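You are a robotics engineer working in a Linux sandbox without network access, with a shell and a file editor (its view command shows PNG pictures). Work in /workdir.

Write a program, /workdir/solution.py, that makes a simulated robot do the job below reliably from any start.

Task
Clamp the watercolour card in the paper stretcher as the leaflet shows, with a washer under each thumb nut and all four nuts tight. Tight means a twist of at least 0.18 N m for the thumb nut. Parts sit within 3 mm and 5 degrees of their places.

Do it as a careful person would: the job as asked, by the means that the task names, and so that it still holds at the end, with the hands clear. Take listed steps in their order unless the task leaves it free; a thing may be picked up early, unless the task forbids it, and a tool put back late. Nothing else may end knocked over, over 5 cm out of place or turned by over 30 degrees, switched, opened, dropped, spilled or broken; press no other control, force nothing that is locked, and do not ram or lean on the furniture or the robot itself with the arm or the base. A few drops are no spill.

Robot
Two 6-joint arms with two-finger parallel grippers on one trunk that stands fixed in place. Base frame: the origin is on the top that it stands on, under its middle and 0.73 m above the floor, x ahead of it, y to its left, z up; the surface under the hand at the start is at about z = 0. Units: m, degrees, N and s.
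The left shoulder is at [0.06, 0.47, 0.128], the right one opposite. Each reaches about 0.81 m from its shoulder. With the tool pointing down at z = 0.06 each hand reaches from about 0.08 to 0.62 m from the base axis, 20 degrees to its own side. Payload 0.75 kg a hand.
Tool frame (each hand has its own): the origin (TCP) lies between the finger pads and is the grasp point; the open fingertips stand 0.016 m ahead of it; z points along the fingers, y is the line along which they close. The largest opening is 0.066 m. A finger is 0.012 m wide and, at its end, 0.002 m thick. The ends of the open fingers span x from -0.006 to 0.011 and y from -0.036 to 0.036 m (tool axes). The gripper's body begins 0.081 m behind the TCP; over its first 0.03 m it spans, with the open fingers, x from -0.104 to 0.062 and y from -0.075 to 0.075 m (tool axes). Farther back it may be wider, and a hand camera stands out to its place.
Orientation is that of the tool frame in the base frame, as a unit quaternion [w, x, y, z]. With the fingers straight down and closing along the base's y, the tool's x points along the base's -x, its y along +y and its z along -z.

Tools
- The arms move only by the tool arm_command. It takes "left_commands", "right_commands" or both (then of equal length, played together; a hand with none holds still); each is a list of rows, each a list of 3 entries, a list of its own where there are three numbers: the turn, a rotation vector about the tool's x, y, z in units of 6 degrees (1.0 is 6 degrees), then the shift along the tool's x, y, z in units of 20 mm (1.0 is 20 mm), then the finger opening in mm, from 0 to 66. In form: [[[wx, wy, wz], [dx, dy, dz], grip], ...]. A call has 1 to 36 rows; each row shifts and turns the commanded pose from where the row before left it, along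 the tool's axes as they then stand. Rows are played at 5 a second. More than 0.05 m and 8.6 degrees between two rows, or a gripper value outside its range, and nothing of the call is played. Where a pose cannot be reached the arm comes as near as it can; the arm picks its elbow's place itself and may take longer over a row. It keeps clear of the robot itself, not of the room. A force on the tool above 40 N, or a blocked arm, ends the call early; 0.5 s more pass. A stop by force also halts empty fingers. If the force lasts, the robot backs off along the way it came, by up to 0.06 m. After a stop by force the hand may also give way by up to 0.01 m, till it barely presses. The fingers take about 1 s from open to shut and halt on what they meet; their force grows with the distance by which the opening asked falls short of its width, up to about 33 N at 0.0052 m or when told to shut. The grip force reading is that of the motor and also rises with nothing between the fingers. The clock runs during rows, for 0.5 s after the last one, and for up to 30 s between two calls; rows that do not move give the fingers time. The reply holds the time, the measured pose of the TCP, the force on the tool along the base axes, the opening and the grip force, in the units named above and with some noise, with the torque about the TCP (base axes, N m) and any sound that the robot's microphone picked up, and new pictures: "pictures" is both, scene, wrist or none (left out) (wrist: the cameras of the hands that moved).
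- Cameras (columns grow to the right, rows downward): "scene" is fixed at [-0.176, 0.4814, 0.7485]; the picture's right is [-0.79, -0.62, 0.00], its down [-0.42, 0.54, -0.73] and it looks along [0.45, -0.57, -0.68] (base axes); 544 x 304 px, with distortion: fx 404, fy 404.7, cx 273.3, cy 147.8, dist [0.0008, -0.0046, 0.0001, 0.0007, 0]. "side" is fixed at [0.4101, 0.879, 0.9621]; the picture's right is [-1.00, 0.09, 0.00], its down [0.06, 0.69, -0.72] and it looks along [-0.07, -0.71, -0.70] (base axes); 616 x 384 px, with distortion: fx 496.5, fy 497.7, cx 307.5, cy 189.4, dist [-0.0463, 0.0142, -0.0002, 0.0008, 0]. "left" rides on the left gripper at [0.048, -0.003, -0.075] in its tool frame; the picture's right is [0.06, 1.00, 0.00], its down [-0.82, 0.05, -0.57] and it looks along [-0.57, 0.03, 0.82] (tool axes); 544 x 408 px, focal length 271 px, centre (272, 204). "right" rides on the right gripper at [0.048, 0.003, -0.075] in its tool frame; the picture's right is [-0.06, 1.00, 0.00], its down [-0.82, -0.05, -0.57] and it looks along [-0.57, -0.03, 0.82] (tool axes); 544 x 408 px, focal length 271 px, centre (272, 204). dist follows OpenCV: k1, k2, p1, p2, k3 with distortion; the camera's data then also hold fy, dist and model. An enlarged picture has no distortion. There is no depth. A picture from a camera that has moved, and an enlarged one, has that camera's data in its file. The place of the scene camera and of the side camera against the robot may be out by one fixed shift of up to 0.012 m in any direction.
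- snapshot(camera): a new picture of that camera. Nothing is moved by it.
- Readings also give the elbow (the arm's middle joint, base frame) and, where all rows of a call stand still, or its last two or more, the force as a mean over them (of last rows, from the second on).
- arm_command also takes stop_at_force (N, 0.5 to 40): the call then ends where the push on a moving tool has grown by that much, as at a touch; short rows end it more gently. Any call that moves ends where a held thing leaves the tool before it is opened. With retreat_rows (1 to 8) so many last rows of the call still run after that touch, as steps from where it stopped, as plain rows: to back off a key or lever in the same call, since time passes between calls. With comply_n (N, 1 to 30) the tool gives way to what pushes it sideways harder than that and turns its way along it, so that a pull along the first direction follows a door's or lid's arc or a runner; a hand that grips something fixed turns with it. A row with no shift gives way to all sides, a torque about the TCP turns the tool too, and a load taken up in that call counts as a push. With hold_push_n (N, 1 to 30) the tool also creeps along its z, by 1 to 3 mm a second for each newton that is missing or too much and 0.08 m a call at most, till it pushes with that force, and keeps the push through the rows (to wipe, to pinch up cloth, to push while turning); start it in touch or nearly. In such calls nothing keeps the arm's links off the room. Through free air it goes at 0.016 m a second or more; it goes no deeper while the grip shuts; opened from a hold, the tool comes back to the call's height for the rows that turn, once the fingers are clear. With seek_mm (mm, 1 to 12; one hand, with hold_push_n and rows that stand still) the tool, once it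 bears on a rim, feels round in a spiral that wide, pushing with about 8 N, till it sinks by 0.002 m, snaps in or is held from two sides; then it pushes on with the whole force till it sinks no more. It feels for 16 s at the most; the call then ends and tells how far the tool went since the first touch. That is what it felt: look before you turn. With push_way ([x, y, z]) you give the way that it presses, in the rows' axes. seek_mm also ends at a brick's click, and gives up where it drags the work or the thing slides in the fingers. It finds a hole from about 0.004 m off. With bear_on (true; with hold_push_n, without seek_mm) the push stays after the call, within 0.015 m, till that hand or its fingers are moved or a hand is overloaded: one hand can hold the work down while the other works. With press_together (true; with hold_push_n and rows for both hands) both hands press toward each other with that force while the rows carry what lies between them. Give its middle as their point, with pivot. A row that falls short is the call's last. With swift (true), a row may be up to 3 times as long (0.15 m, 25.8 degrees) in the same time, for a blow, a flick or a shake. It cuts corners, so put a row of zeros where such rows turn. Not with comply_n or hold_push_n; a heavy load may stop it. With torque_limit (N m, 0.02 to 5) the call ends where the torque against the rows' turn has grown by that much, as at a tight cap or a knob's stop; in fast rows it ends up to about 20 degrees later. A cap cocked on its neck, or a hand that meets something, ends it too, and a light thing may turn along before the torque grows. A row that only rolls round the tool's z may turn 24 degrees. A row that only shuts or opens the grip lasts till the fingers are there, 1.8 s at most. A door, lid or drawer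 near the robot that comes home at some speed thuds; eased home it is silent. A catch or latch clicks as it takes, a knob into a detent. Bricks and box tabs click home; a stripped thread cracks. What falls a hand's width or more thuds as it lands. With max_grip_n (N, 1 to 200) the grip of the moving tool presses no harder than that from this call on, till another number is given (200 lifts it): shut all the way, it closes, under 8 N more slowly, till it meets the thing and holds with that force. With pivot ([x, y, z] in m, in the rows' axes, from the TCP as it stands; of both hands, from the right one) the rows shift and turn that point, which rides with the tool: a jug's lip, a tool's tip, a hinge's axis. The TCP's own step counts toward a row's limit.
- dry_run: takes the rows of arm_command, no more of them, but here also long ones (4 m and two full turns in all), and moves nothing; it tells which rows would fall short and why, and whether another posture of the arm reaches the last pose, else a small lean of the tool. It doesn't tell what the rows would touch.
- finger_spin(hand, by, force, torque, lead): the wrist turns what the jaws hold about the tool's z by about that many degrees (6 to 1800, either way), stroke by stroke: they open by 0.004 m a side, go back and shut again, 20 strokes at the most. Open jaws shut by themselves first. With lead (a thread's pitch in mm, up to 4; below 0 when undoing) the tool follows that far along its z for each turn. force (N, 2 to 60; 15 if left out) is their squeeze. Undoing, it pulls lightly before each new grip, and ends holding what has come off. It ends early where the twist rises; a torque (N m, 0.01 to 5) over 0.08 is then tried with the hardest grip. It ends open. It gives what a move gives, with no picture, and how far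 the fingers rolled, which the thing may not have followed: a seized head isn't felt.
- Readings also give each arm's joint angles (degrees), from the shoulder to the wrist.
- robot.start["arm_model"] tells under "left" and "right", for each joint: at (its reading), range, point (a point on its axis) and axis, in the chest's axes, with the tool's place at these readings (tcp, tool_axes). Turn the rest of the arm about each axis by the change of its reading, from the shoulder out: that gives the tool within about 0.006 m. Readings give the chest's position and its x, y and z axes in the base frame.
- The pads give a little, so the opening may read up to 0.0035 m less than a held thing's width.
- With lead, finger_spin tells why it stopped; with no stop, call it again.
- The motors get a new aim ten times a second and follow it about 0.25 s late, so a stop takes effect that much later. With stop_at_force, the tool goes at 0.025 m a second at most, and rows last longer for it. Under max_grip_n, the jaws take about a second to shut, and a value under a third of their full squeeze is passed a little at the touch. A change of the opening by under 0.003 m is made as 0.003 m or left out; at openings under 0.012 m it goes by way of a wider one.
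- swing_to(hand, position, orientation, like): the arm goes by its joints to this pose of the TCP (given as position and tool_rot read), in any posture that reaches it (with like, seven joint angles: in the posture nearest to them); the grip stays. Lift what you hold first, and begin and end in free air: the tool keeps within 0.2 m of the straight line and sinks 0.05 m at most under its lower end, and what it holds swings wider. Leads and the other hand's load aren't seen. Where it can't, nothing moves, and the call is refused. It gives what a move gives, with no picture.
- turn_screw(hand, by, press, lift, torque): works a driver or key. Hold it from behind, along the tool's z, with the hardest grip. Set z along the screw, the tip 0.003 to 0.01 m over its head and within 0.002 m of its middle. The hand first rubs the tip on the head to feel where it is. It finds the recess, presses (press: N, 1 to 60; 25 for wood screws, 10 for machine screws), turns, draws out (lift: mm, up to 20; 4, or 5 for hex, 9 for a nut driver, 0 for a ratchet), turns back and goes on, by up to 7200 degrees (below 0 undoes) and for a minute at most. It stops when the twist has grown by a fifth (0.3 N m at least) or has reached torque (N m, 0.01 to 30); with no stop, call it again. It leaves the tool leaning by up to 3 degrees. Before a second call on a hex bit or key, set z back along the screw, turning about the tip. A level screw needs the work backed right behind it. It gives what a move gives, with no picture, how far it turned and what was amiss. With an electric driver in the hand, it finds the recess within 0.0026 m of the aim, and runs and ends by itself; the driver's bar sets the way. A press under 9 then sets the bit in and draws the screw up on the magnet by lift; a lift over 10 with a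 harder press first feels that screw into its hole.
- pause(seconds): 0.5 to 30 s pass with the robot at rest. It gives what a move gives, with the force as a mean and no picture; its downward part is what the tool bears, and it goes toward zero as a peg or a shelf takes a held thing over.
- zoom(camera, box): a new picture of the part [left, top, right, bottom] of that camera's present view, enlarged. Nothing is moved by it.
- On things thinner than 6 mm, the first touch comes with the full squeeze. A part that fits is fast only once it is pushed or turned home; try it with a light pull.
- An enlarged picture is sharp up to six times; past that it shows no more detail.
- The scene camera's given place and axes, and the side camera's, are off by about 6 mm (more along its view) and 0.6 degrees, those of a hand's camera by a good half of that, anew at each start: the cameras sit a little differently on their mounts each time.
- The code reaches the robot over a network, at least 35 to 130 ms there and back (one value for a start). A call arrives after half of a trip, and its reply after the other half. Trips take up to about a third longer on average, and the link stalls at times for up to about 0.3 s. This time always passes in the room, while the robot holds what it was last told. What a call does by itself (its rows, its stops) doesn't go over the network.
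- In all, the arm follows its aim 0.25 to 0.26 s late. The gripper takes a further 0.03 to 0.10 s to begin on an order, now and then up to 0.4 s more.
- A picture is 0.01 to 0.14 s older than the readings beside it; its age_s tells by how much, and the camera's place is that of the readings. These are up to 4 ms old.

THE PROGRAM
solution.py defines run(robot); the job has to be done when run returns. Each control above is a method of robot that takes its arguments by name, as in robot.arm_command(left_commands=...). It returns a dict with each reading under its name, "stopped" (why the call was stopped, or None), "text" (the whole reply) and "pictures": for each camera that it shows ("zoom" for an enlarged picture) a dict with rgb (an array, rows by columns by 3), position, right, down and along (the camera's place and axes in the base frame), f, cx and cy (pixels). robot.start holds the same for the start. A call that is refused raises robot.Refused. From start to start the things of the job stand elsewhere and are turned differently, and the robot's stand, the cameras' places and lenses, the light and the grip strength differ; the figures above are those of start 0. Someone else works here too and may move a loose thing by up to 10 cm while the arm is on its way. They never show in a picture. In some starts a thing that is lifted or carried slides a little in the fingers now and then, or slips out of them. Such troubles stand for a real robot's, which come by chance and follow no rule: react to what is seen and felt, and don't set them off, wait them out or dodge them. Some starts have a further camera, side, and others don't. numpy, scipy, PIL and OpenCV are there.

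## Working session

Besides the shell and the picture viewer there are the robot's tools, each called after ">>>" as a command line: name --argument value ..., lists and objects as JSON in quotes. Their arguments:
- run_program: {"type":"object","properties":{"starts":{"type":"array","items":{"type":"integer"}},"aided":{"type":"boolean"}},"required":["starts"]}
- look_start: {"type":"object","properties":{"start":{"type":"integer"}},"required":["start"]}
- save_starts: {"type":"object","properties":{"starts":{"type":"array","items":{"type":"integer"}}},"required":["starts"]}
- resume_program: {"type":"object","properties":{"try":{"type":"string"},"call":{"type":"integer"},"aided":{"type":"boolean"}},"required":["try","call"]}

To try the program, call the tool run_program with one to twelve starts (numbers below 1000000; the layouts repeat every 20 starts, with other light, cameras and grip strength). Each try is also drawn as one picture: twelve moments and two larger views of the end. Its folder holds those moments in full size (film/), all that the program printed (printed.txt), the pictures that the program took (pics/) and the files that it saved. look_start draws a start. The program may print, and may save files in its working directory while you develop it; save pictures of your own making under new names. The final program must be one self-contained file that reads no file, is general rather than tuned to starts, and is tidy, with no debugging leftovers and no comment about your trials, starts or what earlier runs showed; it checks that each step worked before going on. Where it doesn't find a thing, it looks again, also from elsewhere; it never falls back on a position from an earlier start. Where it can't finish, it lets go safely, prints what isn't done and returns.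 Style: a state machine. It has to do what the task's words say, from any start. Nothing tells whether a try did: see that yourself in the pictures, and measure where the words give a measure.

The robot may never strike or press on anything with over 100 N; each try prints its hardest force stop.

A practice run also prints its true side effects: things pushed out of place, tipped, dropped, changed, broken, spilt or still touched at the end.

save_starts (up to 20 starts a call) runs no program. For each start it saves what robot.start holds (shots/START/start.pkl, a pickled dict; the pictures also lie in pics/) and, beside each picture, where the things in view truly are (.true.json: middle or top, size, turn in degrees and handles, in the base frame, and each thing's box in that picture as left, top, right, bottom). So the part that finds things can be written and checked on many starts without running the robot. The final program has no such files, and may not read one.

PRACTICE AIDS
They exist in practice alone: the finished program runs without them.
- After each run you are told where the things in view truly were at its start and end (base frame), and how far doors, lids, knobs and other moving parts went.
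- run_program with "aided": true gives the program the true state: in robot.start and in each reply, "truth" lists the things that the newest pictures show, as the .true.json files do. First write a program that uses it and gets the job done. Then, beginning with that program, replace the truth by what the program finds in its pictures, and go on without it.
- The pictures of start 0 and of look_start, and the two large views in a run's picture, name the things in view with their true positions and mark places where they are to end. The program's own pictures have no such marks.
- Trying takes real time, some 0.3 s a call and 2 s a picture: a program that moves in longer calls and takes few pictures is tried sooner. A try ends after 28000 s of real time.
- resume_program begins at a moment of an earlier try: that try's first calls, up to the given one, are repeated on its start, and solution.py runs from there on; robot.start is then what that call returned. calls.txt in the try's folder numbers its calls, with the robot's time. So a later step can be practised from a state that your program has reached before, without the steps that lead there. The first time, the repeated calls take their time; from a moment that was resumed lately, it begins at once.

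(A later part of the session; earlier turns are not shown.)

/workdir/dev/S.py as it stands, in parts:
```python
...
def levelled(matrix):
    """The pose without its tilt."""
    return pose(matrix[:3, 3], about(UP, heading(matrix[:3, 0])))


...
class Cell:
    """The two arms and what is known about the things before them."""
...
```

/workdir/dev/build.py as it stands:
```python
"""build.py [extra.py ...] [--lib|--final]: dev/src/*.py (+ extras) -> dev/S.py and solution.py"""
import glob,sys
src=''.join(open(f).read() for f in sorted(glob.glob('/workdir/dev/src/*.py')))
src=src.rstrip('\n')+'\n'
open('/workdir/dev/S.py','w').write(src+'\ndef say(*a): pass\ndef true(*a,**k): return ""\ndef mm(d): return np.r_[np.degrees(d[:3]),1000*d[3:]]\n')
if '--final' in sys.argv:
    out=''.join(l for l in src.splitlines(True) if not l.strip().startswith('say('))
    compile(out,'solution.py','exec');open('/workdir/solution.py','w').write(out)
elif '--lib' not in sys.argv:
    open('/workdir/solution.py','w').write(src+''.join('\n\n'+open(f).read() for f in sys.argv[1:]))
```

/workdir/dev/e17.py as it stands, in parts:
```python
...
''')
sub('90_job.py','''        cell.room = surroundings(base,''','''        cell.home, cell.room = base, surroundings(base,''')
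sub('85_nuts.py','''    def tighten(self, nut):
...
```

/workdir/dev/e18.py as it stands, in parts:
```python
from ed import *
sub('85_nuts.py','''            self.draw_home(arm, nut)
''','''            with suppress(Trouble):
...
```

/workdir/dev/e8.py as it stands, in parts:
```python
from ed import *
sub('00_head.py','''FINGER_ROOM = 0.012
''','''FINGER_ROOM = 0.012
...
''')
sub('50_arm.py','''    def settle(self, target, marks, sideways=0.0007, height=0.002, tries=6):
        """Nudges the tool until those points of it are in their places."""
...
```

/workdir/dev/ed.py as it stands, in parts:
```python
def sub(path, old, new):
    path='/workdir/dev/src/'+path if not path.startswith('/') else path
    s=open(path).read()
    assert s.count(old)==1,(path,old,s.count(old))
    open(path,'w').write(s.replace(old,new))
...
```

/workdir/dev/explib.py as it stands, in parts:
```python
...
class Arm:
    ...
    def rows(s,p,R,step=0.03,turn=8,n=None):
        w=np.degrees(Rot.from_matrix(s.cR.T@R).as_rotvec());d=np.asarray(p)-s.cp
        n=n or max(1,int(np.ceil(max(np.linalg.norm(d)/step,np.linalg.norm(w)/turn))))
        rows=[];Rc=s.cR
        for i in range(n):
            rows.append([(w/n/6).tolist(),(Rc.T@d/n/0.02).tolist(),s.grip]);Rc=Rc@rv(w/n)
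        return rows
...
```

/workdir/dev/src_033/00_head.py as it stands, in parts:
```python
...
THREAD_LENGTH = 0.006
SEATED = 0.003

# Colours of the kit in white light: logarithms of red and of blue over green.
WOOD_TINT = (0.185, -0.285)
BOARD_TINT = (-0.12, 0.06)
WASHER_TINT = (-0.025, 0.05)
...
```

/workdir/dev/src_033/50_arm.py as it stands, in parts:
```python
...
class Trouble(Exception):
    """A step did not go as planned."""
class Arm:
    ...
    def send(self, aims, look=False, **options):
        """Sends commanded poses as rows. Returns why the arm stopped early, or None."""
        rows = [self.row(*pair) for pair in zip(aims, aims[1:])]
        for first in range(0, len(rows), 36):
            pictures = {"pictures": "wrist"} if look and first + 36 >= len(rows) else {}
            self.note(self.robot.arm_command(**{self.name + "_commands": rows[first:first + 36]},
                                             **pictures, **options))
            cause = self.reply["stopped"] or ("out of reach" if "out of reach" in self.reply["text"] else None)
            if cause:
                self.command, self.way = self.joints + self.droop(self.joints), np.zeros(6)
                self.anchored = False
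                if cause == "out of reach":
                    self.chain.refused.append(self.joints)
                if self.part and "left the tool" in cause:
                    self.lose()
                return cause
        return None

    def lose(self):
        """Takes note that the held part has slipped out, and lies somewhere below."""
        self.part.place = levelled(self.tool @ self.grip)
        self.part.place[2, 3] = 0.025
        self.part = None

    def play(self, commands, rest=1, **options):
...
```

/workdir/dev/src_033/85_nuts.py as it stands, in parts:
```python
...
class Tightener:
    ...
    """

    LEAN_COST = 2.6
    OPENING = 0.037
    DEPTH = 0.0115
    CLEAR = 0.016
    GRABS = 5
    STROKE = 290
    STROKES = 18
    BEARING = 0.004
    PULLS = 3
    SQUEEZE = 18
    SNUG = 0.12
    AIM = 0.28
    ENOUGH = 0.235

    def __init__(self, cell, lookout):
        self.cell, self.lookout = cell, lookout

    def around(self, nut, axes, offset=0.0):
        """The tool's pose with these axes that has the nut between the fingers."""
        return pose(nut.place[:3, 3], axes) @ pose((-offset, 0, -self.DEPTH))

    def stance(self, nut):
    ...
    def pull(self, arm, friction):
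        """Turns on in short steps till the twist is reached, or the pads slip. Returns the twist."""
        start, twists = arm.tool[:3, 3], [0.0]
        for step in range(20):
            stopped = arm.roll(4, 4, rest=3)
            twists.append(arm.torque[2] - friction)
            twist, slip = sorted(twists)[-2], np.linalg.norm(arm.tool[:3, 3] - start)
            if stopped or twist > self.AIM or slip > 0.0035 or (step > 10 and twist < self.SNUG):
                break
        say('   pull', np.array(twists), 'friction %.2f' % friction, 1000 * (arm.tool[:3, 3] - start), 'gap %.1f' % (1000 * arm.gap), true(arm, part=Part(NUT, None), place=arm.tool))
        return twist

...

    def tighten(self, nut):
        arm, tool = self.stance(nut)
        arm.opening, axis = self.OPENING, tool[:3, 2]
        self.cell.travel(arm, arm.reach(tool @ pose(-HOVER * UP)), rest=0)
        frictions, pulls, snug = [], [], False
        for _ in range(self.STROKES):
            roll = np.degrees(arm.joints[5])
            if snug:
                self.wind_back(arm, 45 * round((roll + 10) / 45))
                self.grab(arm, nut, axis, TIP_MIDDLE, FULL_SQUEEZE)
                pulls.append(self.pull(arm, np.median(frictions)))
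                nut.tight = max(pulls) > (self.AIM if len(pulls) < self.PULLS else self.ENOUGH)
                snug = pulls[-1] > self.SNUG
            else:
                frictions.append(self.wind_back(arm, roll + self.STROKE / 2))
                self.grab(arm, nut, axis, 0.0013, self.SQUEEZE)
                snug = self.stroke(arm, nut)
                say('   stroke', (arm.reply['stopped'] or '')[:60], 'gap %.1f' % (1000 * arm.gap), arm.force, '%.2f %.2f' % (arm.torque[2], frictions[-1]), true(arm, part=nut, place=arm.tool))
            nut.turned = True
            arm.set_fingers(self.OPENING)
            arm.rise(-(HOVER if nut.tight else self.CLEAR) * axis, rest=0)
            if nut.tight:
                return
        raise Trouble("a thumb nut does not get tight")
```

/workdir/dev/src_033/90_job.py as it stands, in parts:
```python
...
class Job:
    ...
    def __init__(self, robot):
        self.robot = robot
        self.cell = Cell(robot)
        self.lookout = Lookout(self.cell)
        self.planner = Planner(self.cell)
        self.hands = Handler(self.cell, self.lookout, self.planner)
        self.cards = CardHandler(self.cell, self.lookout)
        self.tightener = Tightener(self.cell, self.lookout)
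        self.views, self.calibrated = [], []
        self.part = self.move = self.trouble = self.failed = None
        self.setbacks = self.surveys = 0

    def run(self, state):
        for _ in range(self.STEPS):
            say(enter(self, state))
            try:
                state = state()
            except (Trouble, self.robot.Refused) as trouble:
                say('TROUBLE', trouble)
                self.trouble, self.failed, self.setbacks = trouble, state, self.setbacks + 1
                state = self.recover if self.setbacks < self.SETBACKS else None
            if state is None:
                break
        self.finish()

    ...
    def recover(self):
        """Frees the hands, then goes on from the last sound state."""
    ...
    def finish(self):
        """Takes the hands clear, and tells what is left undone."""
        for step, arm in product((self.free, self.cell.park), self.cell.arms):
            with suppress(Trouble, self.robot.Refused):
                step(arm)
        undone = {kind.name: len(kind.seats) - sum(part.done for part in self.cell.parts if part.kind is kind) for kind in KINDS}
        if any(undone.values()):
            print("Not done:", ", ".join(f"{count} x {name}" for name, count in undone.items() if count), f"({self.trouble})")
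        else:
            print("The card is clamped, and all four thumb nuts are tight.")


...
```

```bash
cd /workdir && cat dev/src/82_card.py && python3 - <<'EOF'
import re
for s in (203,207,214):
    t=open(f'runs/034_start{s}/out.txt').read()
    t=re.sub(r'\n\s+(?=[-0-9\.])',' ',t)
    blocks=t.split('   stance')[1:5]
    for b in blocks:
        L=[re.sub(r'\s+',' ',l) for l in b.split('\n') if '   stroke' in l or '   pull' in l]
        if len(L)>10:
            print(s); print('\n'.join(l[:190] for l in L[5:]))
EOF
```

```text
# ---------------------------------------------------------------- the card

class CardGrip:
    """A pinch on one of the card's short edges, and the hand's poses on the way into it and out of it.

    The hand is too bulky to lie level, so the lower finger first scoops the edge up till the card
    slopes as the hand does. The card is laid down the other way round: far edge first.
    """

    OPENING = 0.03
    BITE = 0.016
    STEEP = 46
    SLOPE = 18

    def __init__(self, end, offset, skew, side):
        self.edge = pose(axes=about(UP, end)) @ pose((offset, -CARD_HALF[1], -CARD_THICK / 2))
        self.axes = about(UP, skew) @ np.array([-side * AHEAD, side * UP, LEFT]).T
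        self.side = side
        self.place = inverse(self.tool(np.eye(4), 0, (0, self.BITE, 0), CARD_THICK))
        self.cost = 200 * abs(offset) + 0.1 * abs(skew)

    def tool(self, card, pitch, tip, opening=OPENING):
        """The hand pitched down against the card, with its lower fingertip at a point counted from the edge."""
        return (card @ self.edge @ pose(tip, about(AHEAD, -pitch) @ self.axes)
                @ pose((-TIP_MIDDLE, self.side * opening / 2, -TIP)))

    def tilted(self, card, slope, span):
        """The card with the held edge raised about a line that far from it."""
        hinge = card @ self.edge @ pose(span * LEFT)
        return hinge @ pose(axes=about(AHEAD, -slope)) @ inverse(hinge) @ card

    def bearing(self, card, slope, span, pitch):
        """The hand pitched so far from level, with the tilted card's edge on its lower pad."""
        return self.tool(self.tilted(card, slope, span), pitch - slope, about(AHEAD, slope - pitch) @ (self.BITE * LEFT))

    def way_in(self, card):
        return [self.tool(card, self.STEEP, (0, inward, height))
                for inward, height in ((-0.007, 0.03), (-0.007, -0.012), (0.011, -0.012))]

    def scoop(self, card):
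        return [self.bearing(card, slope, 0.165, pitch)
                for slope, pitch in ((0, self.STEEP), (8, 36), (self.SLOPE - 1, self.SLOPE))]

    def way_out(self, card):
        span = 2 * CARD_HALF[1]
        return [self.bearing(card, self.SLOPE, span, self.SLOPE), self.bearing(card, 10, span, 38),
                self.tool(card, 58, (0, 0.005, 0.004)), self.tool(card, 58, (0, -0.012, 0.004)),
                self.tool(card, 58, (0, -0.014, 0.04))]


class CardHandler:
    """Takes the card off its rails and lays it on the base."""

    CREEP = 0.002
    LIFT = 0.055

    def __init__(self, cell, lookout):
        self.cell, self.lookout = cell, lookout

    def strain(self, arm, tools, solids):
        """How awkward some poses of the open hand are; inf if it cannot take them all."""
        strain = arm.strain(np.array(tools)).max()
        points, pads = hand_cloud(CardGrip.OPENING)
        room = min(clearance(solids, apply(tool, points), pads) for tool in tools) if strain < np.inf else 0
        return strain + 12 * ramp(room, 0.005, 0) if room > 0 else np.inf

    def plan(self, card):
        cell, best = self.cell, None
        solids = cell.solids(card)
        for arm, *shape in product(cell.arms, (0, 180), np.arange(-0.05, 0.051, 0.01), range(-40, 41, 10), (1, -1)):
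            grip = CardGrip(*shape)
            scoop = grip.scoop(card.place)
            cost = grip.cost + self.strain(arm, [*grip.way_in(card.place), *scoop, shifted(scoop[-1], self.LIFT * UP)], solids)
            for twin in CARD.twins if cost < np.inf else ():
                goal = cell.base @ CARD.seats[0] @ twin
                tools = grip.way_out(goal)
                total = cost + self.strain(arm, [*tools, shifted(tools[0], self.LIFT * UP)], solids) + cell.whim()
                if total < (best.cost if best else np.inf):
                    best = Move(total, arm, grip, np.eye(4), goal, 0)
        return best

    def take(self, card, move):
        cell, arm, grip = self.cell, move.arm, move.grip
        arm.opening = grip.OPENING
        cell.travel(arm, arm.reach(grip.way_in(card.place)[0]), look=True, rest=2)
        self.lookout.confirm(arm, card)
        above, before, under = grip.way_in(card.place)
        tips = np.array([TIP * UP])
        arm.settle(above, tips, 0.002)
        arm.glide(before, look=True)
        arm.settle(before, tips, 0.002, 0.0015, tries=3)
        say('   before', mm(difference(arm.tool, before)), arm.force)
        self.lookout.confirm(arm, card)
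        arm.glide(under, stride=0.006, look=True)
        say('   under', mm(difference(arm.tool, under)), arm.force)
        arm.glide(*grip.scoop(card.place), stride=0.008, look=True)
        say('   scooped', mm(difference(arm.tool, grip.scoop(card.place)[-1])), arm.force)
        arm.set_fingers(0.0, look=True)
        say('   shut gap %.1f' % (1000 * arm.gap))
        if arm.gap > 0.005:
            raise Trouble("the fingers missed the card")
        arm.part, arm.grip, arm.width = card, grip.place, CARD_THICK
        arm.rise(self.LIFT * UP, look=True)

    def lay(self, move, insist=False):
        cell, arm, grip = self.cell, move.arm, move.grip
        sloping = grip.tilted(move.goal, grip.SLOPE, 2 * CARD_HALF[1])
        sloping = shifted(sloping, -self.CREEP * (move.goal @ grip.edge)[:3, 1])
        cell.travel(arm, arm.reach(shifted(sloping, 0.05 * UP) @ inverse(arm.grip)), look=True)
        if not self.lookout.measure(arm) and not insist:
            raise Trouble("the card is not where it should be in the fingers")
        card, over = arm.part, shifted(sloping, 0.008 * UP) @ inverse(arm.grip)
        arm.glide(shifted(over, 0.03 * UP), look=True)
        arm.settle(shifted(over, 0.03 * UP), apply(arm.grip, CARD.cloud), 0.0015, 0.004)
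        arm.glide(over, look=True)
        arm.settle(over, apply(arm.grip, CARD.cloud), 0.001, 0.003)
        say('   over', mm(difference(arm.tool, over)), arm.force)
        arm.glide(shifted(over, -0.006 * UP), stride=0.004, free=False, look=True)
        say('   down', mm(difference(arm.tool, shifted(over, -0.006 * UP))), arm.force)
        slid = inverse(move.goal) @ sloping @ inverse(arm.grip) @ grip.place @ inverse(sloping) @ move.goal
        slid = slid[:3, 3] - self.CREEP * grip.edge[:3, 1]
        arm.part, card.place = None, move.goal
        arm.set_fingers(grip.OPENING, look=True)
        for tool in grip.way_out(move.goal @ pose(slid * (1, 1, 0))):
            arm.glide(tool, stride=0.008, free=False, look=True)
            say('   out', mm(difference(arm.tool, tool)), arm.force)


203
 stroke gap 25.2 [-2.1 -2. 0. ] 0.11 0.08 TRUE err [ 0.9 -0.9 10.9] tilt 179/0 [0.439, -0.171, 0.068] #846
 stroke gap 23.5 [-2.1 -1.4 -0.4] 0.07 0.04 TRUE err [ 0.6 0.1 12.7] tilt 179/0 [0.439, -0.171, 0.067] #854
 stroke gap 23.5 [1. 1.2 0.7] 0.05 0.08 TRUE err [ 0.8 -0.2 11.6] tilt 180/0 [0.439, -0.171, 0.067] #863
 stroke gap 25.2 [0.1 0.6 2.9] 0.11 0.06 TRUE err [ 0.3 -2.1 14.1] tilt 179/0 [0.439, -0.171, 0.066] #871
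 stroke gap 23.5 [-5.9 -4.7 0.4] 0.09 0.06 TRUE err [ 0.2 -1.7 10. ] tilt 179/0 [0.439, -0.171, 0.065] #880
 stroke gap 24.4 [-1. -0.5 -0.7] 0.02 0.05 TRUE err [ 0.8 -0.3 14.3] tilt 180/0 [0.439, -0.171, 0.064] #889
 stroke stopped in row 19 (right hand): the torque grew by the amoun gap 24.1 [-1.6 0.1 1.3] -0.33 0.04 TRUE err [ 1.8 0.1 12.4] tilt 180/0 [0.439, -0.171, 0.064] #897
 pull [0. 0.15 0.3 0.35] friction 0.06 [-0.39 -0.9 -0.27] gap 23.2 TRUE err [ 2.2 1.1 13.2] tilt 180/0 [0.439, -0.171, 0.064] #907
207
 stroke gap 23.6 [-1.8 3.8 0.1] 0.11 0.09 TRUE err [ 0.2 1.1 12.4] tilt 180/0 [0.279, 0.057, 0.067] #673
 stroke gap 23.6 [ 0. -0.6 -1. ] 0.06 0.09 TRUE err [ 1. 1.1 13.5] tilt 180/0 [0.279, 0.057, 0.066] #681
 stroke gap 25.2 [-4. 5.3 -0.8] 0.09 0.09 TRUE err [ 1.6 0.8 13.4] tilt 180/0 [0.279, 0.057, 0.065] #689
 stroke gap 23.4 [ 1.4 -0.7 -0.3] 0.07 0.06 TRUE err [ 0.5 0.7 11.1] tilt 179/0 [0.279, 0.058, 0.064] #697
 stroke stopped in row 19 (left hand): the torque grew by the amount gap 23.4 [0.4 0.8 0.8] -0.22 0.09 TRUE err [ 0.9 0.2 13.5] tilt 180/0 [0.279, 0.058, 0.064] #705
 pull [0. 0.11 0.14 0.17 0.24 0.25 0.31 0.4 ] friction 0.09 [-1.63 -0.67 -0.55] gap 23.4 TRUE err [ 0.7 -3.6 11.8] tilt 180/0 [0.279, 0.058, 0.064] #720
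214
 stroke gap 23.7 [-0.3 0.9 0. ] 0.07 0.06 TRUE err [-3.1 1.5 12.7] tilt 177/0 [0.442, 0.056, 0.067] #673
 stroke gap 25.0 [ 1.1 -1.3 2. ] 0.06 0.06 TRUE err [-1.6 2. 10.2] tilt 177/0 [0.441, 0.056, 0.066] #682
 stroke gap 23.6 [-0.1 0.3 0.3] 0.11 0.07 TRUE err [-1.9 2.1 12. ] tilt 176/0 [0.441, 0.056, 0.065] #690
 stroke gap 23.6 [-8.9 7.3 0.1] 0.16 0.08 TRUE err [-4.1 1.7 11.8] tilt 176/0 [0.443, 0.055, 0.064] #699
 stroke stopped in row 18 (left hand): the torque grew by the amount gap 23.7 [ 1.6 -1.3 1.1] -0.30 0.07 TRUE err [-0.2 -1.7 12.9] tilt 176/0 [0.441, 0.056, 0.064] #708
 pull [0. 0.19 0.22 0.26 0.33 0.42] friction 0.07 [-0.2 -1. 0.31] gap 23.4 TRUE err [ 1.2 -0.4 13.1] tilt 176/0 [0.441, 0.056, 0.064] #721
```

```bash
cd /workdir && python3 - <<'EOF'
import re
for s in (203,207,214,215,209):
    t=open(f'runs/034_start{s}/out.txt').read()
    t=re.sub(r'\n\s+(?=[-0-9\.])',' ',t)
    blocks=t.split('   stance')[1:5]
    for b in blocks:
        L=[re.sub(r'\s+',' ',l) for l in b.split('\n') if '   stroke' in l or '   pull' in l]
        if len(L)>10:
            print(s); print('\n'.join(l[:150] for l in L[:6]))
EOF
grep -n "def rated_fit" -A22 dev/src/*.py | cut -d- -f3- | head -40; grep -n "^class Fit" -A62 dev/src/30_vision.py
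```

```text
203
 stroke gap 23.5 [-1.5 -0.2 0.5] 0.11 0.05 TRUE err [ 0.3 -1.7 10.3] tilt 180/0 [0.44, -0.17, 0.072] #801
 stroke gap 25.2 [-2.2 -0.8 1.2] 0.06 0.07 TRUE err [ 0.2 -1.8 9.4] tilt 180/0 [0.44, -0.17, 0.073] #810
 stroke gap 23.5 [-1.1 -1.8 -1.5] 0.08 0.09 TRUE err [-0.1 -1.6 12.1] tilt 180/0 [0.44, -0.17, 0.071] #819
 stroke gap 25.2 [-4.1 -2. -1.2] 0.06 0.03 TRUE err [-0.4 -2.9 14.1] tilt 180/1 [0.44, -0.17, 0.071] #827
 stroke gap 23.5 [-4.5 -4.4 1.3] 0.13 0.05 TRUE err [ 0.6 -1.3 12.5] tilt 180/0 [0.439, -0.17, 0.069] #836
 stroke gap 25.2 [-2.1 -2. 0. ] 0.11 0.08 TRUE err [ 0.9 -0.9 10.9] tilt 179/0 [0.439, -0.171, 0.068] #846
207
 stroke gap 23.6 [-1.4 2.7 0.2] 0.11 0.09 TRUE err [-1.1 1.9 12.7] tilt 180/0 [0.278, 0.054, 0.072] #630
 stroke gap 25.2 [-2.8 2.9 -1. ] 0.08 0.06 TRUE err [-2. 2.2 11.1] tilt 180/2 [0.279, 0.054, 0.073] #638
 stroke gap 23.4 [-2.3 4.7 -0.6] 0.11 0.05 TRUE err [-1.6 1.7 12.5] tilt 179/0 [0.279, 0.056, 0.069] #647
 stroke gap 23.4 [ 0.8 -0.8 1. ] 0.10 0.11 TRUE err [ 1.3 -0.1 12. ] tilt 180/0 [0.279, 0.057, 0.068] #657
 stroke gap 25.2 [-2.2 4.2 0.5] 0.09 0.05 TRUE err [-0.5 0.8 13.3] tilt 180/0 [0.279, 0.057, 0.068] #665
 stroke gap 23.6 [-1.8 3.8 0.1] 0.11 0.09 TRUE err [ 0.2 1.1 12.4] tilt 180/0 [0.279, 0.057, 0.067] #673
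214
 stroke gap 23.6 [-8.9 9.7 -1.3] 0.05 0.09 TRUE err [-3.8 2.2 9.8] tilt 177/5 [0.442, 0.056, 0.071] #627
 stroke gap 25.0 [-3. 2.8 0. ] 0.08 0.07 TRUE err [-3.1 2.2 10.8] tilt 176/6 [0.443, 0.055, 0.072] #636
 stroke gap 23.6 [-5.4 5.6 0.5] 0.10 0.07 TRUE err [-2.4 2. 11.6] tilt 176/0 [0.443, 0.055, 0.069] #645
 stroke gap 23.8 [-0.1 0.5 0.5] 0.08 0.04 TRUE err [-4.3 1.9 13.9] tilt 176/0 [0.443, 0.055, 0.068] #655
 stroke gap 25.2 [ 0.2 -0.8 1.5] 0.11 0.09 TRUE err [-2.9 2.5 8.7] tilt 177/0 [0.441, 0.056, 0.068] #665
 stroke gap 23.7 [-0.3 0.9 0. ] 0.07 0.06 TRUE err [-3.1 1.5 12.7] tilt 177/0 [0.442, 0.056, 0.067] #673
215
 stroke gap 24.9 [-2.2 -3.2 -0.6] 0.08 0.06 TRUE err [-1. -2.3 8.8] tilt 179/2 [0.442, -0.171, 0.073] #749
 stroke gap 23.4 [-1.3 -1.7 0. ] 0.04 0.06 TRUE err [-0.3 -1.5 11.5] tilt 180/0 [0.441, -0.171, 0.071] #758
 stroke gap 25.1 [-2.3 -3.5 0. ] 0.14 0.09 TRUE err [-0.8 -1.8 13.4] tilt 180/0 [0.44, -0.172, 0.069] #766
 stroke gap 23.4 [-4.2 -5.2 0.2] 0.10 0.07 TRUE err [-1.1 -2.3 11.8] tilt 179/0 [0.439, -0.173, 0.068] #775
 stroke gap 25.1 [-5.4 -4.6 -0.3] 0.12 0.09 TRUE err [-0.8 -3.5 12. ] tilt 179/0 [0.439, -0.172, 0.067] #784
 stroke gap 23.4 [-4.1 -4.6 0.3] 0.11 0.08 TRUE err [-0.4 -1.2 11.8] tilt 180/0 [0.44, -0.172, 0.067] #793
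209
 stroke gap 23.4 [-5.8 3.3 -0.6] 0.05 0.08 TRUE err [-1.2 0.2 9.9] tilt 169/7 [0.44, 0.007, 0.073] #744
 stroke gap 25.4 [-0.2 -0.6 1.5] 0.08 0.07 TRUE err [-2.2 1.2 9.5] tilt 168/8 [0.441, 0.007, 0.074] #752
 stroke gap 23.8 [-4.5 4.1 -4.2] 0.09 0.04 TRUE err [-0.9 0.3 10.4] tilt 168/0 [0.44, 0.007, 0.069] #761
 stroke gap 23.8 [ 1.7 -1.8 0.1] 0.15 0.06 TRUE err [-2. 0.6 10.2] tilt 168/0 [0.44, 0.007, 0.068] #771
 stroke gap 24.2 [-1.6 0.5 -4.7] 0.10 0.09 TRUE err [-0.2 0.4 12.3] tilt 168/0 [0.44, 0.007, 0.068] #779
 stroke gap 23.8 [ 2.9 -3.9 2.8] 0.13 0.07 TRUE err [-0.6 0.5 10.9] tilt 168/0 [0.44, 0.007, 0.067] #788
dev/src/60_finding.py:93:def rated_fit(kind, views, guess, covariance, reaches, others=()):
    """A fit with a rating from 0 to 1 for how well it explains the views."""
    fit = Fit(views, kind.shape, guess, covariance, reaches, others)
    fit.rating = (fit.support + np.mean([overlap(view, kind.shape, fit.place, others) for view in views] or 0)) / 2
    return fit


def identify(kind, views, rough, others=()):
    """Tries the ways in which a part may lie about a rough place, and returns the best fit.

    A washer's lean hardly shows, so it counts as level unless that fits clearly worse.
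    """
    views = telling_views(kind, views, rough)
    doubt = spread({NUT: 15, CARD: (1, 1, 5)}.get(kind, 6), [0.006, 0.006, 0.008])
    reaches = (12, 7, 4) if kind.radius else (18, 10, 5)
    guesses = [rough @ pose(axes=stance) for stance in kind.stances]
    guesses += [rough @ pose(about(UP, yaw) @ (0.006, 0, 0)) for yaw in range(0, 360, 60) if kind.radius]
    fits = []
    for guess in guesses:
        fits.append(rated_fit(kind, views, guess, doubt, reaches, others))
        if len(fits) == 2 and max(fit.rating for fit in fits) > 0.9:
            break
    best = sorted(fits, key=lambda fit: -fit.rating)[:3]
173:class Fit:
174-    """The pose of a shape that brings its edges onto those of some views, given a guess and its spread.
175-
176-    Others are shapes that stand in the way; riders are fixed to the shape, and their edges count too.
177-    Support is the share of the edges that were found; weakest is that share in the worst direction.
178-    """
179-
180-    POINTS_ALIKE = 8.0
181-
182-    def __init__(self, views, shape, guess, covariance, reaches=(10, 5, 3), others=(), riders=()):
183-        self.place, self.support, self.weakest, self.count = guess, 0.0, 0.0, 0
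184-        self.information = np.zeros((6, 6))
185-        prior, pieces = np.linalg.inv(covariance), [(shape, np.eye(4)), *riders]
186-        for reach in reaches:
187-            placed = [(piece, self.place @ offset) for piece, offset in pieces]
188-            traces = [Trace(view, *piece, self.place, reach, [*others, *placed[:index], *placed[index + 1:]])
189-                      for view in views for index, piece in enumerate(pieces)]
190-            traces = [trace for trace in traces if len(trace.points)]
191-            self.count = sum(len(trace.points) for trace in traces)
192-            if self.count < 6:
193-                self.support = self.weakest = 0.0
194-                break
195-            for width in np.array([0.6, 0.45, 0.3, 0.25]) * reach:
196-                misses, trust, slopes = self.match(traces, width)
197-                weights = trust / (self.POINTS_ALIKE * (0.4 * max(width, 0.8)) ** 2)
198-                self.information = slopes.T @ (slopes * weights[:, None])
199-                pull = slopes.T @ (weights * misses) + prior @ difference(guess, self.place)
200-                self.place = moved(self.place, np.linalg.solve(self.information + prior, pull))
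201-            weights = np.concatenate([trace.weights for trace in traces])
202-            met = np.minimum(2 * self.match(traces, 0.9)[1], weights)
203-            offered, found = (slopes[:, 3:].T @ (slopes[:, 3:] * share[:, None]) for share in (weights, met))
204-            self.support = met.sum() / weights.sum()
205-            self.weakest = np.linalg.eigvals(np.linalg.solve(offered + 1e4 * np.eye(3), found)).real.min()
206-        self.covariance = np.linalg.inv(self.information + prior)
207-
208-    def match(self, traces, width):
209-        return [np.concatenate(part) for part in zip(*(trace.match(self.place, width) for trace in traces))]
210-
211-
212-def overlap(view, shape, place, others=()):
213-    """How well the shape's silhouette and its colour cover each other near its outline, from 0 to 1."""
214-    pixels = view.project(apply(place, shape.points))
215-    margin = 0.004 * view.focal[0] / np.linalg.norm(place[:3, 3] - view.camera[:3, 3]) + 2
216-    low = np.maximum(pixels.min(0) - margin, 0)
217-    high = np.minimum(pixels.max(0) + margin, (view.width, view.height))
218-    if (high - low).min() < 4:
219-        return 0.0
220-    step = max(1.0, np.sqrt(np.prod(high - low) / 4000))
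221-    grid = np.stack(np.meshgrid(*(np.arange(a, b, step) for a, b in zip(low, high))), -1)
222-    eye = view.camera[:3, 3]
223-    rays = view.ray(grid.reshape(-1, 2))
224-
225-    def covered(solid, at, ends):
226-        return solid.hides(apply(inverse(at), eye), apply(inverse(at), ends)).reshape(grid.shape[:2])
227-
228-    inside = covered(shape, place, eye + 2 * rays)
229-    counted = (cv2.distanceTransform(np.uint8(~inside), cv2.DIST_L2, 3) <= margin / step + 0.5) & view.shows(grid)
230-    for other, other_place in others:
231-        counted &= ~covered(other, other_place, view.on_plane(grid.reshape(-1, 2), place[2, 3]))
232-    colour = view.sample(view.likely(shape.colour), grid)
233-    if shape.colour == "brass":
234-        colour = np.maximum(colour, inside * view.sample(view.likely("glare"), grid))
235-    shared, either = np.minimum(inside, colour)[counted].sum(), np.maximum(inside, colour)[counted].sum()
```

```bash
cd /workdir && cat dev/ed.py && cat > dev/e35.py <<'EOF'
from ed import *
sub('00_head.py', '''SEATED = 0.003
''', '''SEATED = 0.003

# The least twist of a tight nut (N m).
TIGHT = 0.18
''')
sub('50_arm.py', '''        """Sends commanded poses as rows. Returns why the arm stopped early, or None."""
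''', '''        """Sends commanded poses as rows. Returns why the arm stopped early, or None; losing the load is trouble."""
''')
sub('50_arm.py', '''                if self.part and "left the tool" in cause:
                    self.lose()
                return cause
''', '''                if self.part and "left the tool" in cause:
                    raise Trouble(f"a {self.lose().kind.name} slipped out of the {self.name} hand")
                return cause
''')
sub('50_arm.py', '''        """Takes note that the held part has slipped out, and lies somewhere below."""
        self.part.place = levelled(self.tool @ self.grip)
        self.part.place[2, 3] = 0.025
        self.part = None
''', '''        """Takes note that the held part has slipped out, and lies somewhere below. Returns that part."""
        part, self.part = self.part, None
        part.place = levelled(self.tool @ self.grip)
        part.place[2, 3] = 0.025
        return part
''')
sub('85_nuts.py', '''    STROKES = 18
    BEARING = 0.004
    PULLS = 3
    SQUEEZE = 18
    SNUG = 0.12
    AIM = 0.28
    ENOUGH = 0.235
''', '''    STROKES = 26
    BEARING = 0.004
    SQUEEZE = 18
    SNUG = 0.12
    MARGINS = (0.1, 0.1, 0.055, 0.055, 0.04, 0.03, 0.02)
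''')
sub('85_nuts.py', '''twist > self.AIM or''', '''twist > TIGHT + self.MARGINS[0] or''')
sub('85_nuts.py', '''    def tighten(self, nut):
''', '''    def tighten(self, nut):
        """Runs a nut down and pulls it tight. Where the pads keep slipping, the margin narrows from pull to pull."""
''')
sub('85_nuts.py', '''max(pulls) > (self.AIM if len(pulls) < self.PULLS else self.ENOUGH)''', '''max(pulls) > TIGHT + min(self.MARGINS[:len(pulls)])''')
sub('90_job.py', '''        self.robot = robot
        self.cell = Cell(robot)
''', '''        self.robot = robot
        self.mishaps = (Trouble, robot.Refused, ValueError, cv2.error)
        self.cell = Cell(robot)
''')
sub('90_job.py', '''except (Trouble, self.robot.Refused) as trouble:''', '''except self.mishaps as trouble:''')
sub('90_job.py', '''with suppress(Trouble, self.robot.Refused):''', '''with suppress(*self.mishaps):''')
sub('90_job.py', '''each state is a method that returns the next one; trouble leads to recover.'''.replace('each','Each'), '''Each state is a method that returns the next one; a mishap leads to recover.''')
EOF
cd dev && python3 e35.py && cd .. && diff -r dev/src dev/src_033 | grep -c '^[<>]' && cat dev/xjob.py dev/x12.py && grep -n "AIM\|ENOUGH\|PULLS" -r dev/src dev/x1*.py dev/xjob.py dev/xlib.py
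```

```text
def sub(path, old, new):
    path='/workdir/dev/src/'+path if not path.startswith('/') else path
    s=open(path).read()
    assert s.count(old)==1,(path,old,s.count(old))
    open(path,'w').write(s.replace(old,new))
def cut(path, start, end, new):
    """replace from start marker up to (not including) end marker (None = end of file)"""
    path='/workdir/dev/src/'+path if not path.startswith('/') else path
    s=open(path).read()
    assert s.count(start)==1,(path,start,s.count(start))
    i=s.index(start);j=len(s) if end is None else s.index(end,i+1)
    open(path,'w').write(s[:i]+new+s[j:])
34
import sys; sys.path.insert(0,'/workdir/dev')
from dbg import *
import truth,os,glob,traceback
NAME={'card':'watercolour card','long bar':'long clamp bar','short bar':'short clamp bar','washer':'washer','thumb nut':'thumb nut'}
G={}
def dump(job):
    cell=job.cell;n=cell.robot.n
    d=dict(base=cell.base,base0=G['base0'],fixed=cell.fixed,room=cell.room,start=G['start'],n=n,surveys=job.surveys,
      parts=[(p.kind.name,{k:v for k,v in vars(p).items() if k!='kind'}) for p in cell.parts],
      arms={a.name:dict(errors=a.calibration.errors,cov=a.calibration.covariance,part=cell.parts.index(a.part) if a.part else None,
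         **{k:getattr(a,k) for k in('gains','opening','command','anchored','bias','way','sightings','grip','width','joints')}) for a in cell.arms})
    d['start']=os.path.abspath('log.pkl') if G['path'] is None else G['path']
    pickle.dump(d,open(f'ck_{n:03d}_{cell.robot.t:.1f}.pkl','wb'))
def restore(robot):
    K=truth.start_number();path=sorted(glob.glob(f'/workdir/runs/*_start{K}/ck_*_{robot.start["time_s"]:.1f}.pkl'))[-1];say('resumed',path)
    d=pickle.load(open(path,'rb'));now=robot.start;G['path']=d['start'];G['base0']=d['base0']
    robot.start=G['start']=pickle.load(open(d['start'],'rb'))[2];job=Job(robot);cell=job.cell;robot.n=d['n'];job.calibrated=list(cell.arms)
    cell.home=d['base0'];cell.base=d['base'];cell.fixed=d['fixed'];cell.room=d.get('room',d['fixed']);job.surveys=d['surveys'];cell.right.chain.wall=d['base0'][1,3]-WALL
    for n,v in d['parts']:
        p=Part([k for k in KINDS if k.name==n][0],v['place']);vars(p).update(v);cell.parts.append(p)
    for a in cell.arms:
        s=dict(d['arms'][a.name]);a.calibration.errors=s.pop('errors');a.calibration.covariance=s.pop('cov');i=s.pop('part')
        a.note(now);vars(a).update(s);a.part=None if i is None else cell.parts[i]
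    return job
def true(arm,tag='',part=None,place=None):
    part=part or arm.part;place=arm.tool@arm.grip if place is None else place
    W=G['base0']@inverse(pose([0.36,truth.yb(truth.start_number()),BASE_TOP]))
    T=[t for t in arm.reply.get('truth') or [] if t['name']==NAME[part.kind.name]]
    if not T: return f'   {tag} #{arm.robot.n}'
    q=apply(inverse(W),place[:3,3]);t=min(T,key=lambda t:np.linalg.norm(q-t['centre']))
    yaw='' if part.kind.radius else 'dyaw %.1f'%wrap(heading(W[:3,:3].T@place[:3,0])-t['yaw'],90)
    return f"   {tag} TRUE err {(1000*(q-t['centre'])).round(1)} {yaw} tilt {angle_between(place[:3,2],UP):.0f}/{t['tilt']} {t['centre']} #{arm.robot.n}"
def enter(job,state):
    watchdog()
    if job.cell.base is not None and 'base0' not in G: G['base0']=job.cell.base
    if state==job.choose or state==job.tighten: dump(job)
    p=job.part
    return f"[{job.robot.n} t={job.robot.t:.0f} r={time.time()-G['t0']:.0f} c={time.process_time():.0f}] {state.__name__.upper()} "+(f"{p.kind.name} {(p.place[:3,3]*1000).round()}" if p and state.__name__ in('inspect',) else '')
def run(robot):
    robot=Log(robot);G['t0']=time.time();G['path']=None;G['start']=robot.start
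    try:
        if robot.start['time_s']>0: job=restore(robot);job.run(job.choose)
        else: job=Job(robot);job.run(job.locate)
        say('END',[(p.kind.name,p.done) for p in job.cell.parts if not p.done],job.setbacks)
    except Exception: say(traceback.format_exc());raise
LIMIT[0]=3600
```

```bash
cd /workdir && python3 dev/build.py --final && python3 dev/lint.py; cat dev/t_mem.py | head -40; diff solution.py dev/final_033.py
```

```text
undefined set()
long lines []
[]
"""t_mem.py run ncalls: replay a logged run through the program; memory and cpu per state"""
import sys,pickle,time,resource,importlib
sys.path.insert(0,'/workdir/dev')
import numpy as np,cv2
S=importlib.import_module(sys.argv[3] if len(sys.argv)>3 else 'S')
run,N=sys.argv[1],int(sys.argv[2])
fh=open(f'/workdir/runs/{run}/log.pkl','rb')
class Done(BaseException): pass
def nxt():
    e=pickle.load(fh);o=e[2]
    for c,p in (o.get('pictures') or {}).items():
        if 'png' in p: p['rgb']=cv2.imdecode(p.pop('png'),1)
    return e
class R:
    class Refused(Exception): pass
    def __init__(s): s.start=nxt()[2];s.n=0;s.t=time.process_time();s.gap=0
    def __getattr__(s,name):
        def call(**k):
            s.n+=1;t=time.process_time()
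            if t-s.t>3: print('      %.1f s cpu before call'%(t-s.t),s.n)
            if s.n>N: raise Done
            e=nxt();assert e[0]==name,(s.n,name,e[0]);s.t=time.process_time();return e[2]
        return call
r=R()
S.enter=lambda job,state: print(r.n,state.__name__,'rss',rss(),'peak',resource.getrusage(0).ru_maxrss//1024,'cpu %.0f'%time.process_time(),flush=True)
job=S.Job(r)
try: job.run(job.locate)
except Done: pass
S.enter(job,job.finish)
for p in job.cell.parts: print(p.kind.name,(p.place[:3,3]*1000).round(1))
42,44d41
< # The least twist of a tight nut (N m).
< TIGHT = 0.18
< 
864c861
<         """Sends commanded poses as rows. Returns why the arm stopped early, or None; losing the load is trouble."""
---
>         """Sends commanded poses as rows. Returns why the arm stopped early, or None."""
877c874
<                     raise Trouble(f"a {self.lose().kind.name} slipped out of the {self.name} hand")
---
>                     self.lose()
882,886c879,882
<         """Takes note that the held part has slipped out, and lies somewhere below. Returns that part."""
<         part, self.part = self.part, None
<         part.place = levelled(self.tool @ self.grip)
<         part.place[2, 3] = 0.025
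<         return part
---
>         """Takes note that the held part has slipped out, and lies somewhere below."""
>         self.part.place = levelled(self.tool @ self.grip)
>         self.part.place[2, 3] = 0.025
>         self.part = None
2304c2300
<     STROKES = 26
---
>     STROKES = 18
2305a2302
>     PULLS = 3
2308c2305,2306
<     MARGINS = (0.1, 0.1, 0.055, 0.055, 0.04, 0.03, 0.02)
---
>     AIM = 0.28
>     ENOUGH = 0.235
2359c2357
<             if stopped or twist > TIGHT + self.MARGINS[0] or slip > 0.0035 or (step > 10 and twist < self.SNUG):
---
>             if stopped or twist > self.AIM or slip > 0.0035 or (step > 10 and twist < self.SNUG):
2373d2370
<         """Runs a nut down and pulls it tight. Where the pads keep slipping, the margin narrows from pull to pull."""
2384c2381
<                 nut.tight = max(pulls) > TIGHT + min(self.MARGINS[:len(pulls)])
---
>                 nut.tight = max(pulls) > (self.AIM if len(pulls) < self.PULLS else self.ENOUGH)
2401c2398
<     """The state machine. Each state is a method that returns the next one; a mishap leads to recover."""
---
>     """The state machine. Each state is a method that returns the next one; trouble leads to recover."""
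2410d2406
<         self.mishaps = (Trouble, robot.Refused, ValueError, cv2.error)
2425c2421
<             except self.mishaps as trouble:
---
>             except (Trouble, self.robot.Refused) as trouble:
2577c2573
<             with suppress(*self.mishaps):
---
>             with suppress(Trouble, self.robot.Refused):
```

```bash
cd /workdir && cp solution.py dev/final_035.py && cp -r dev/src dev/src_035 && df -h /workdir | tail -1 && free -m | head -2
```

```text
/dev/vda        252G   34G   48G  42% /
               total        used        free      shared  buff/cache   available
Mem:            3984         482        1863          13        1934        3502
```

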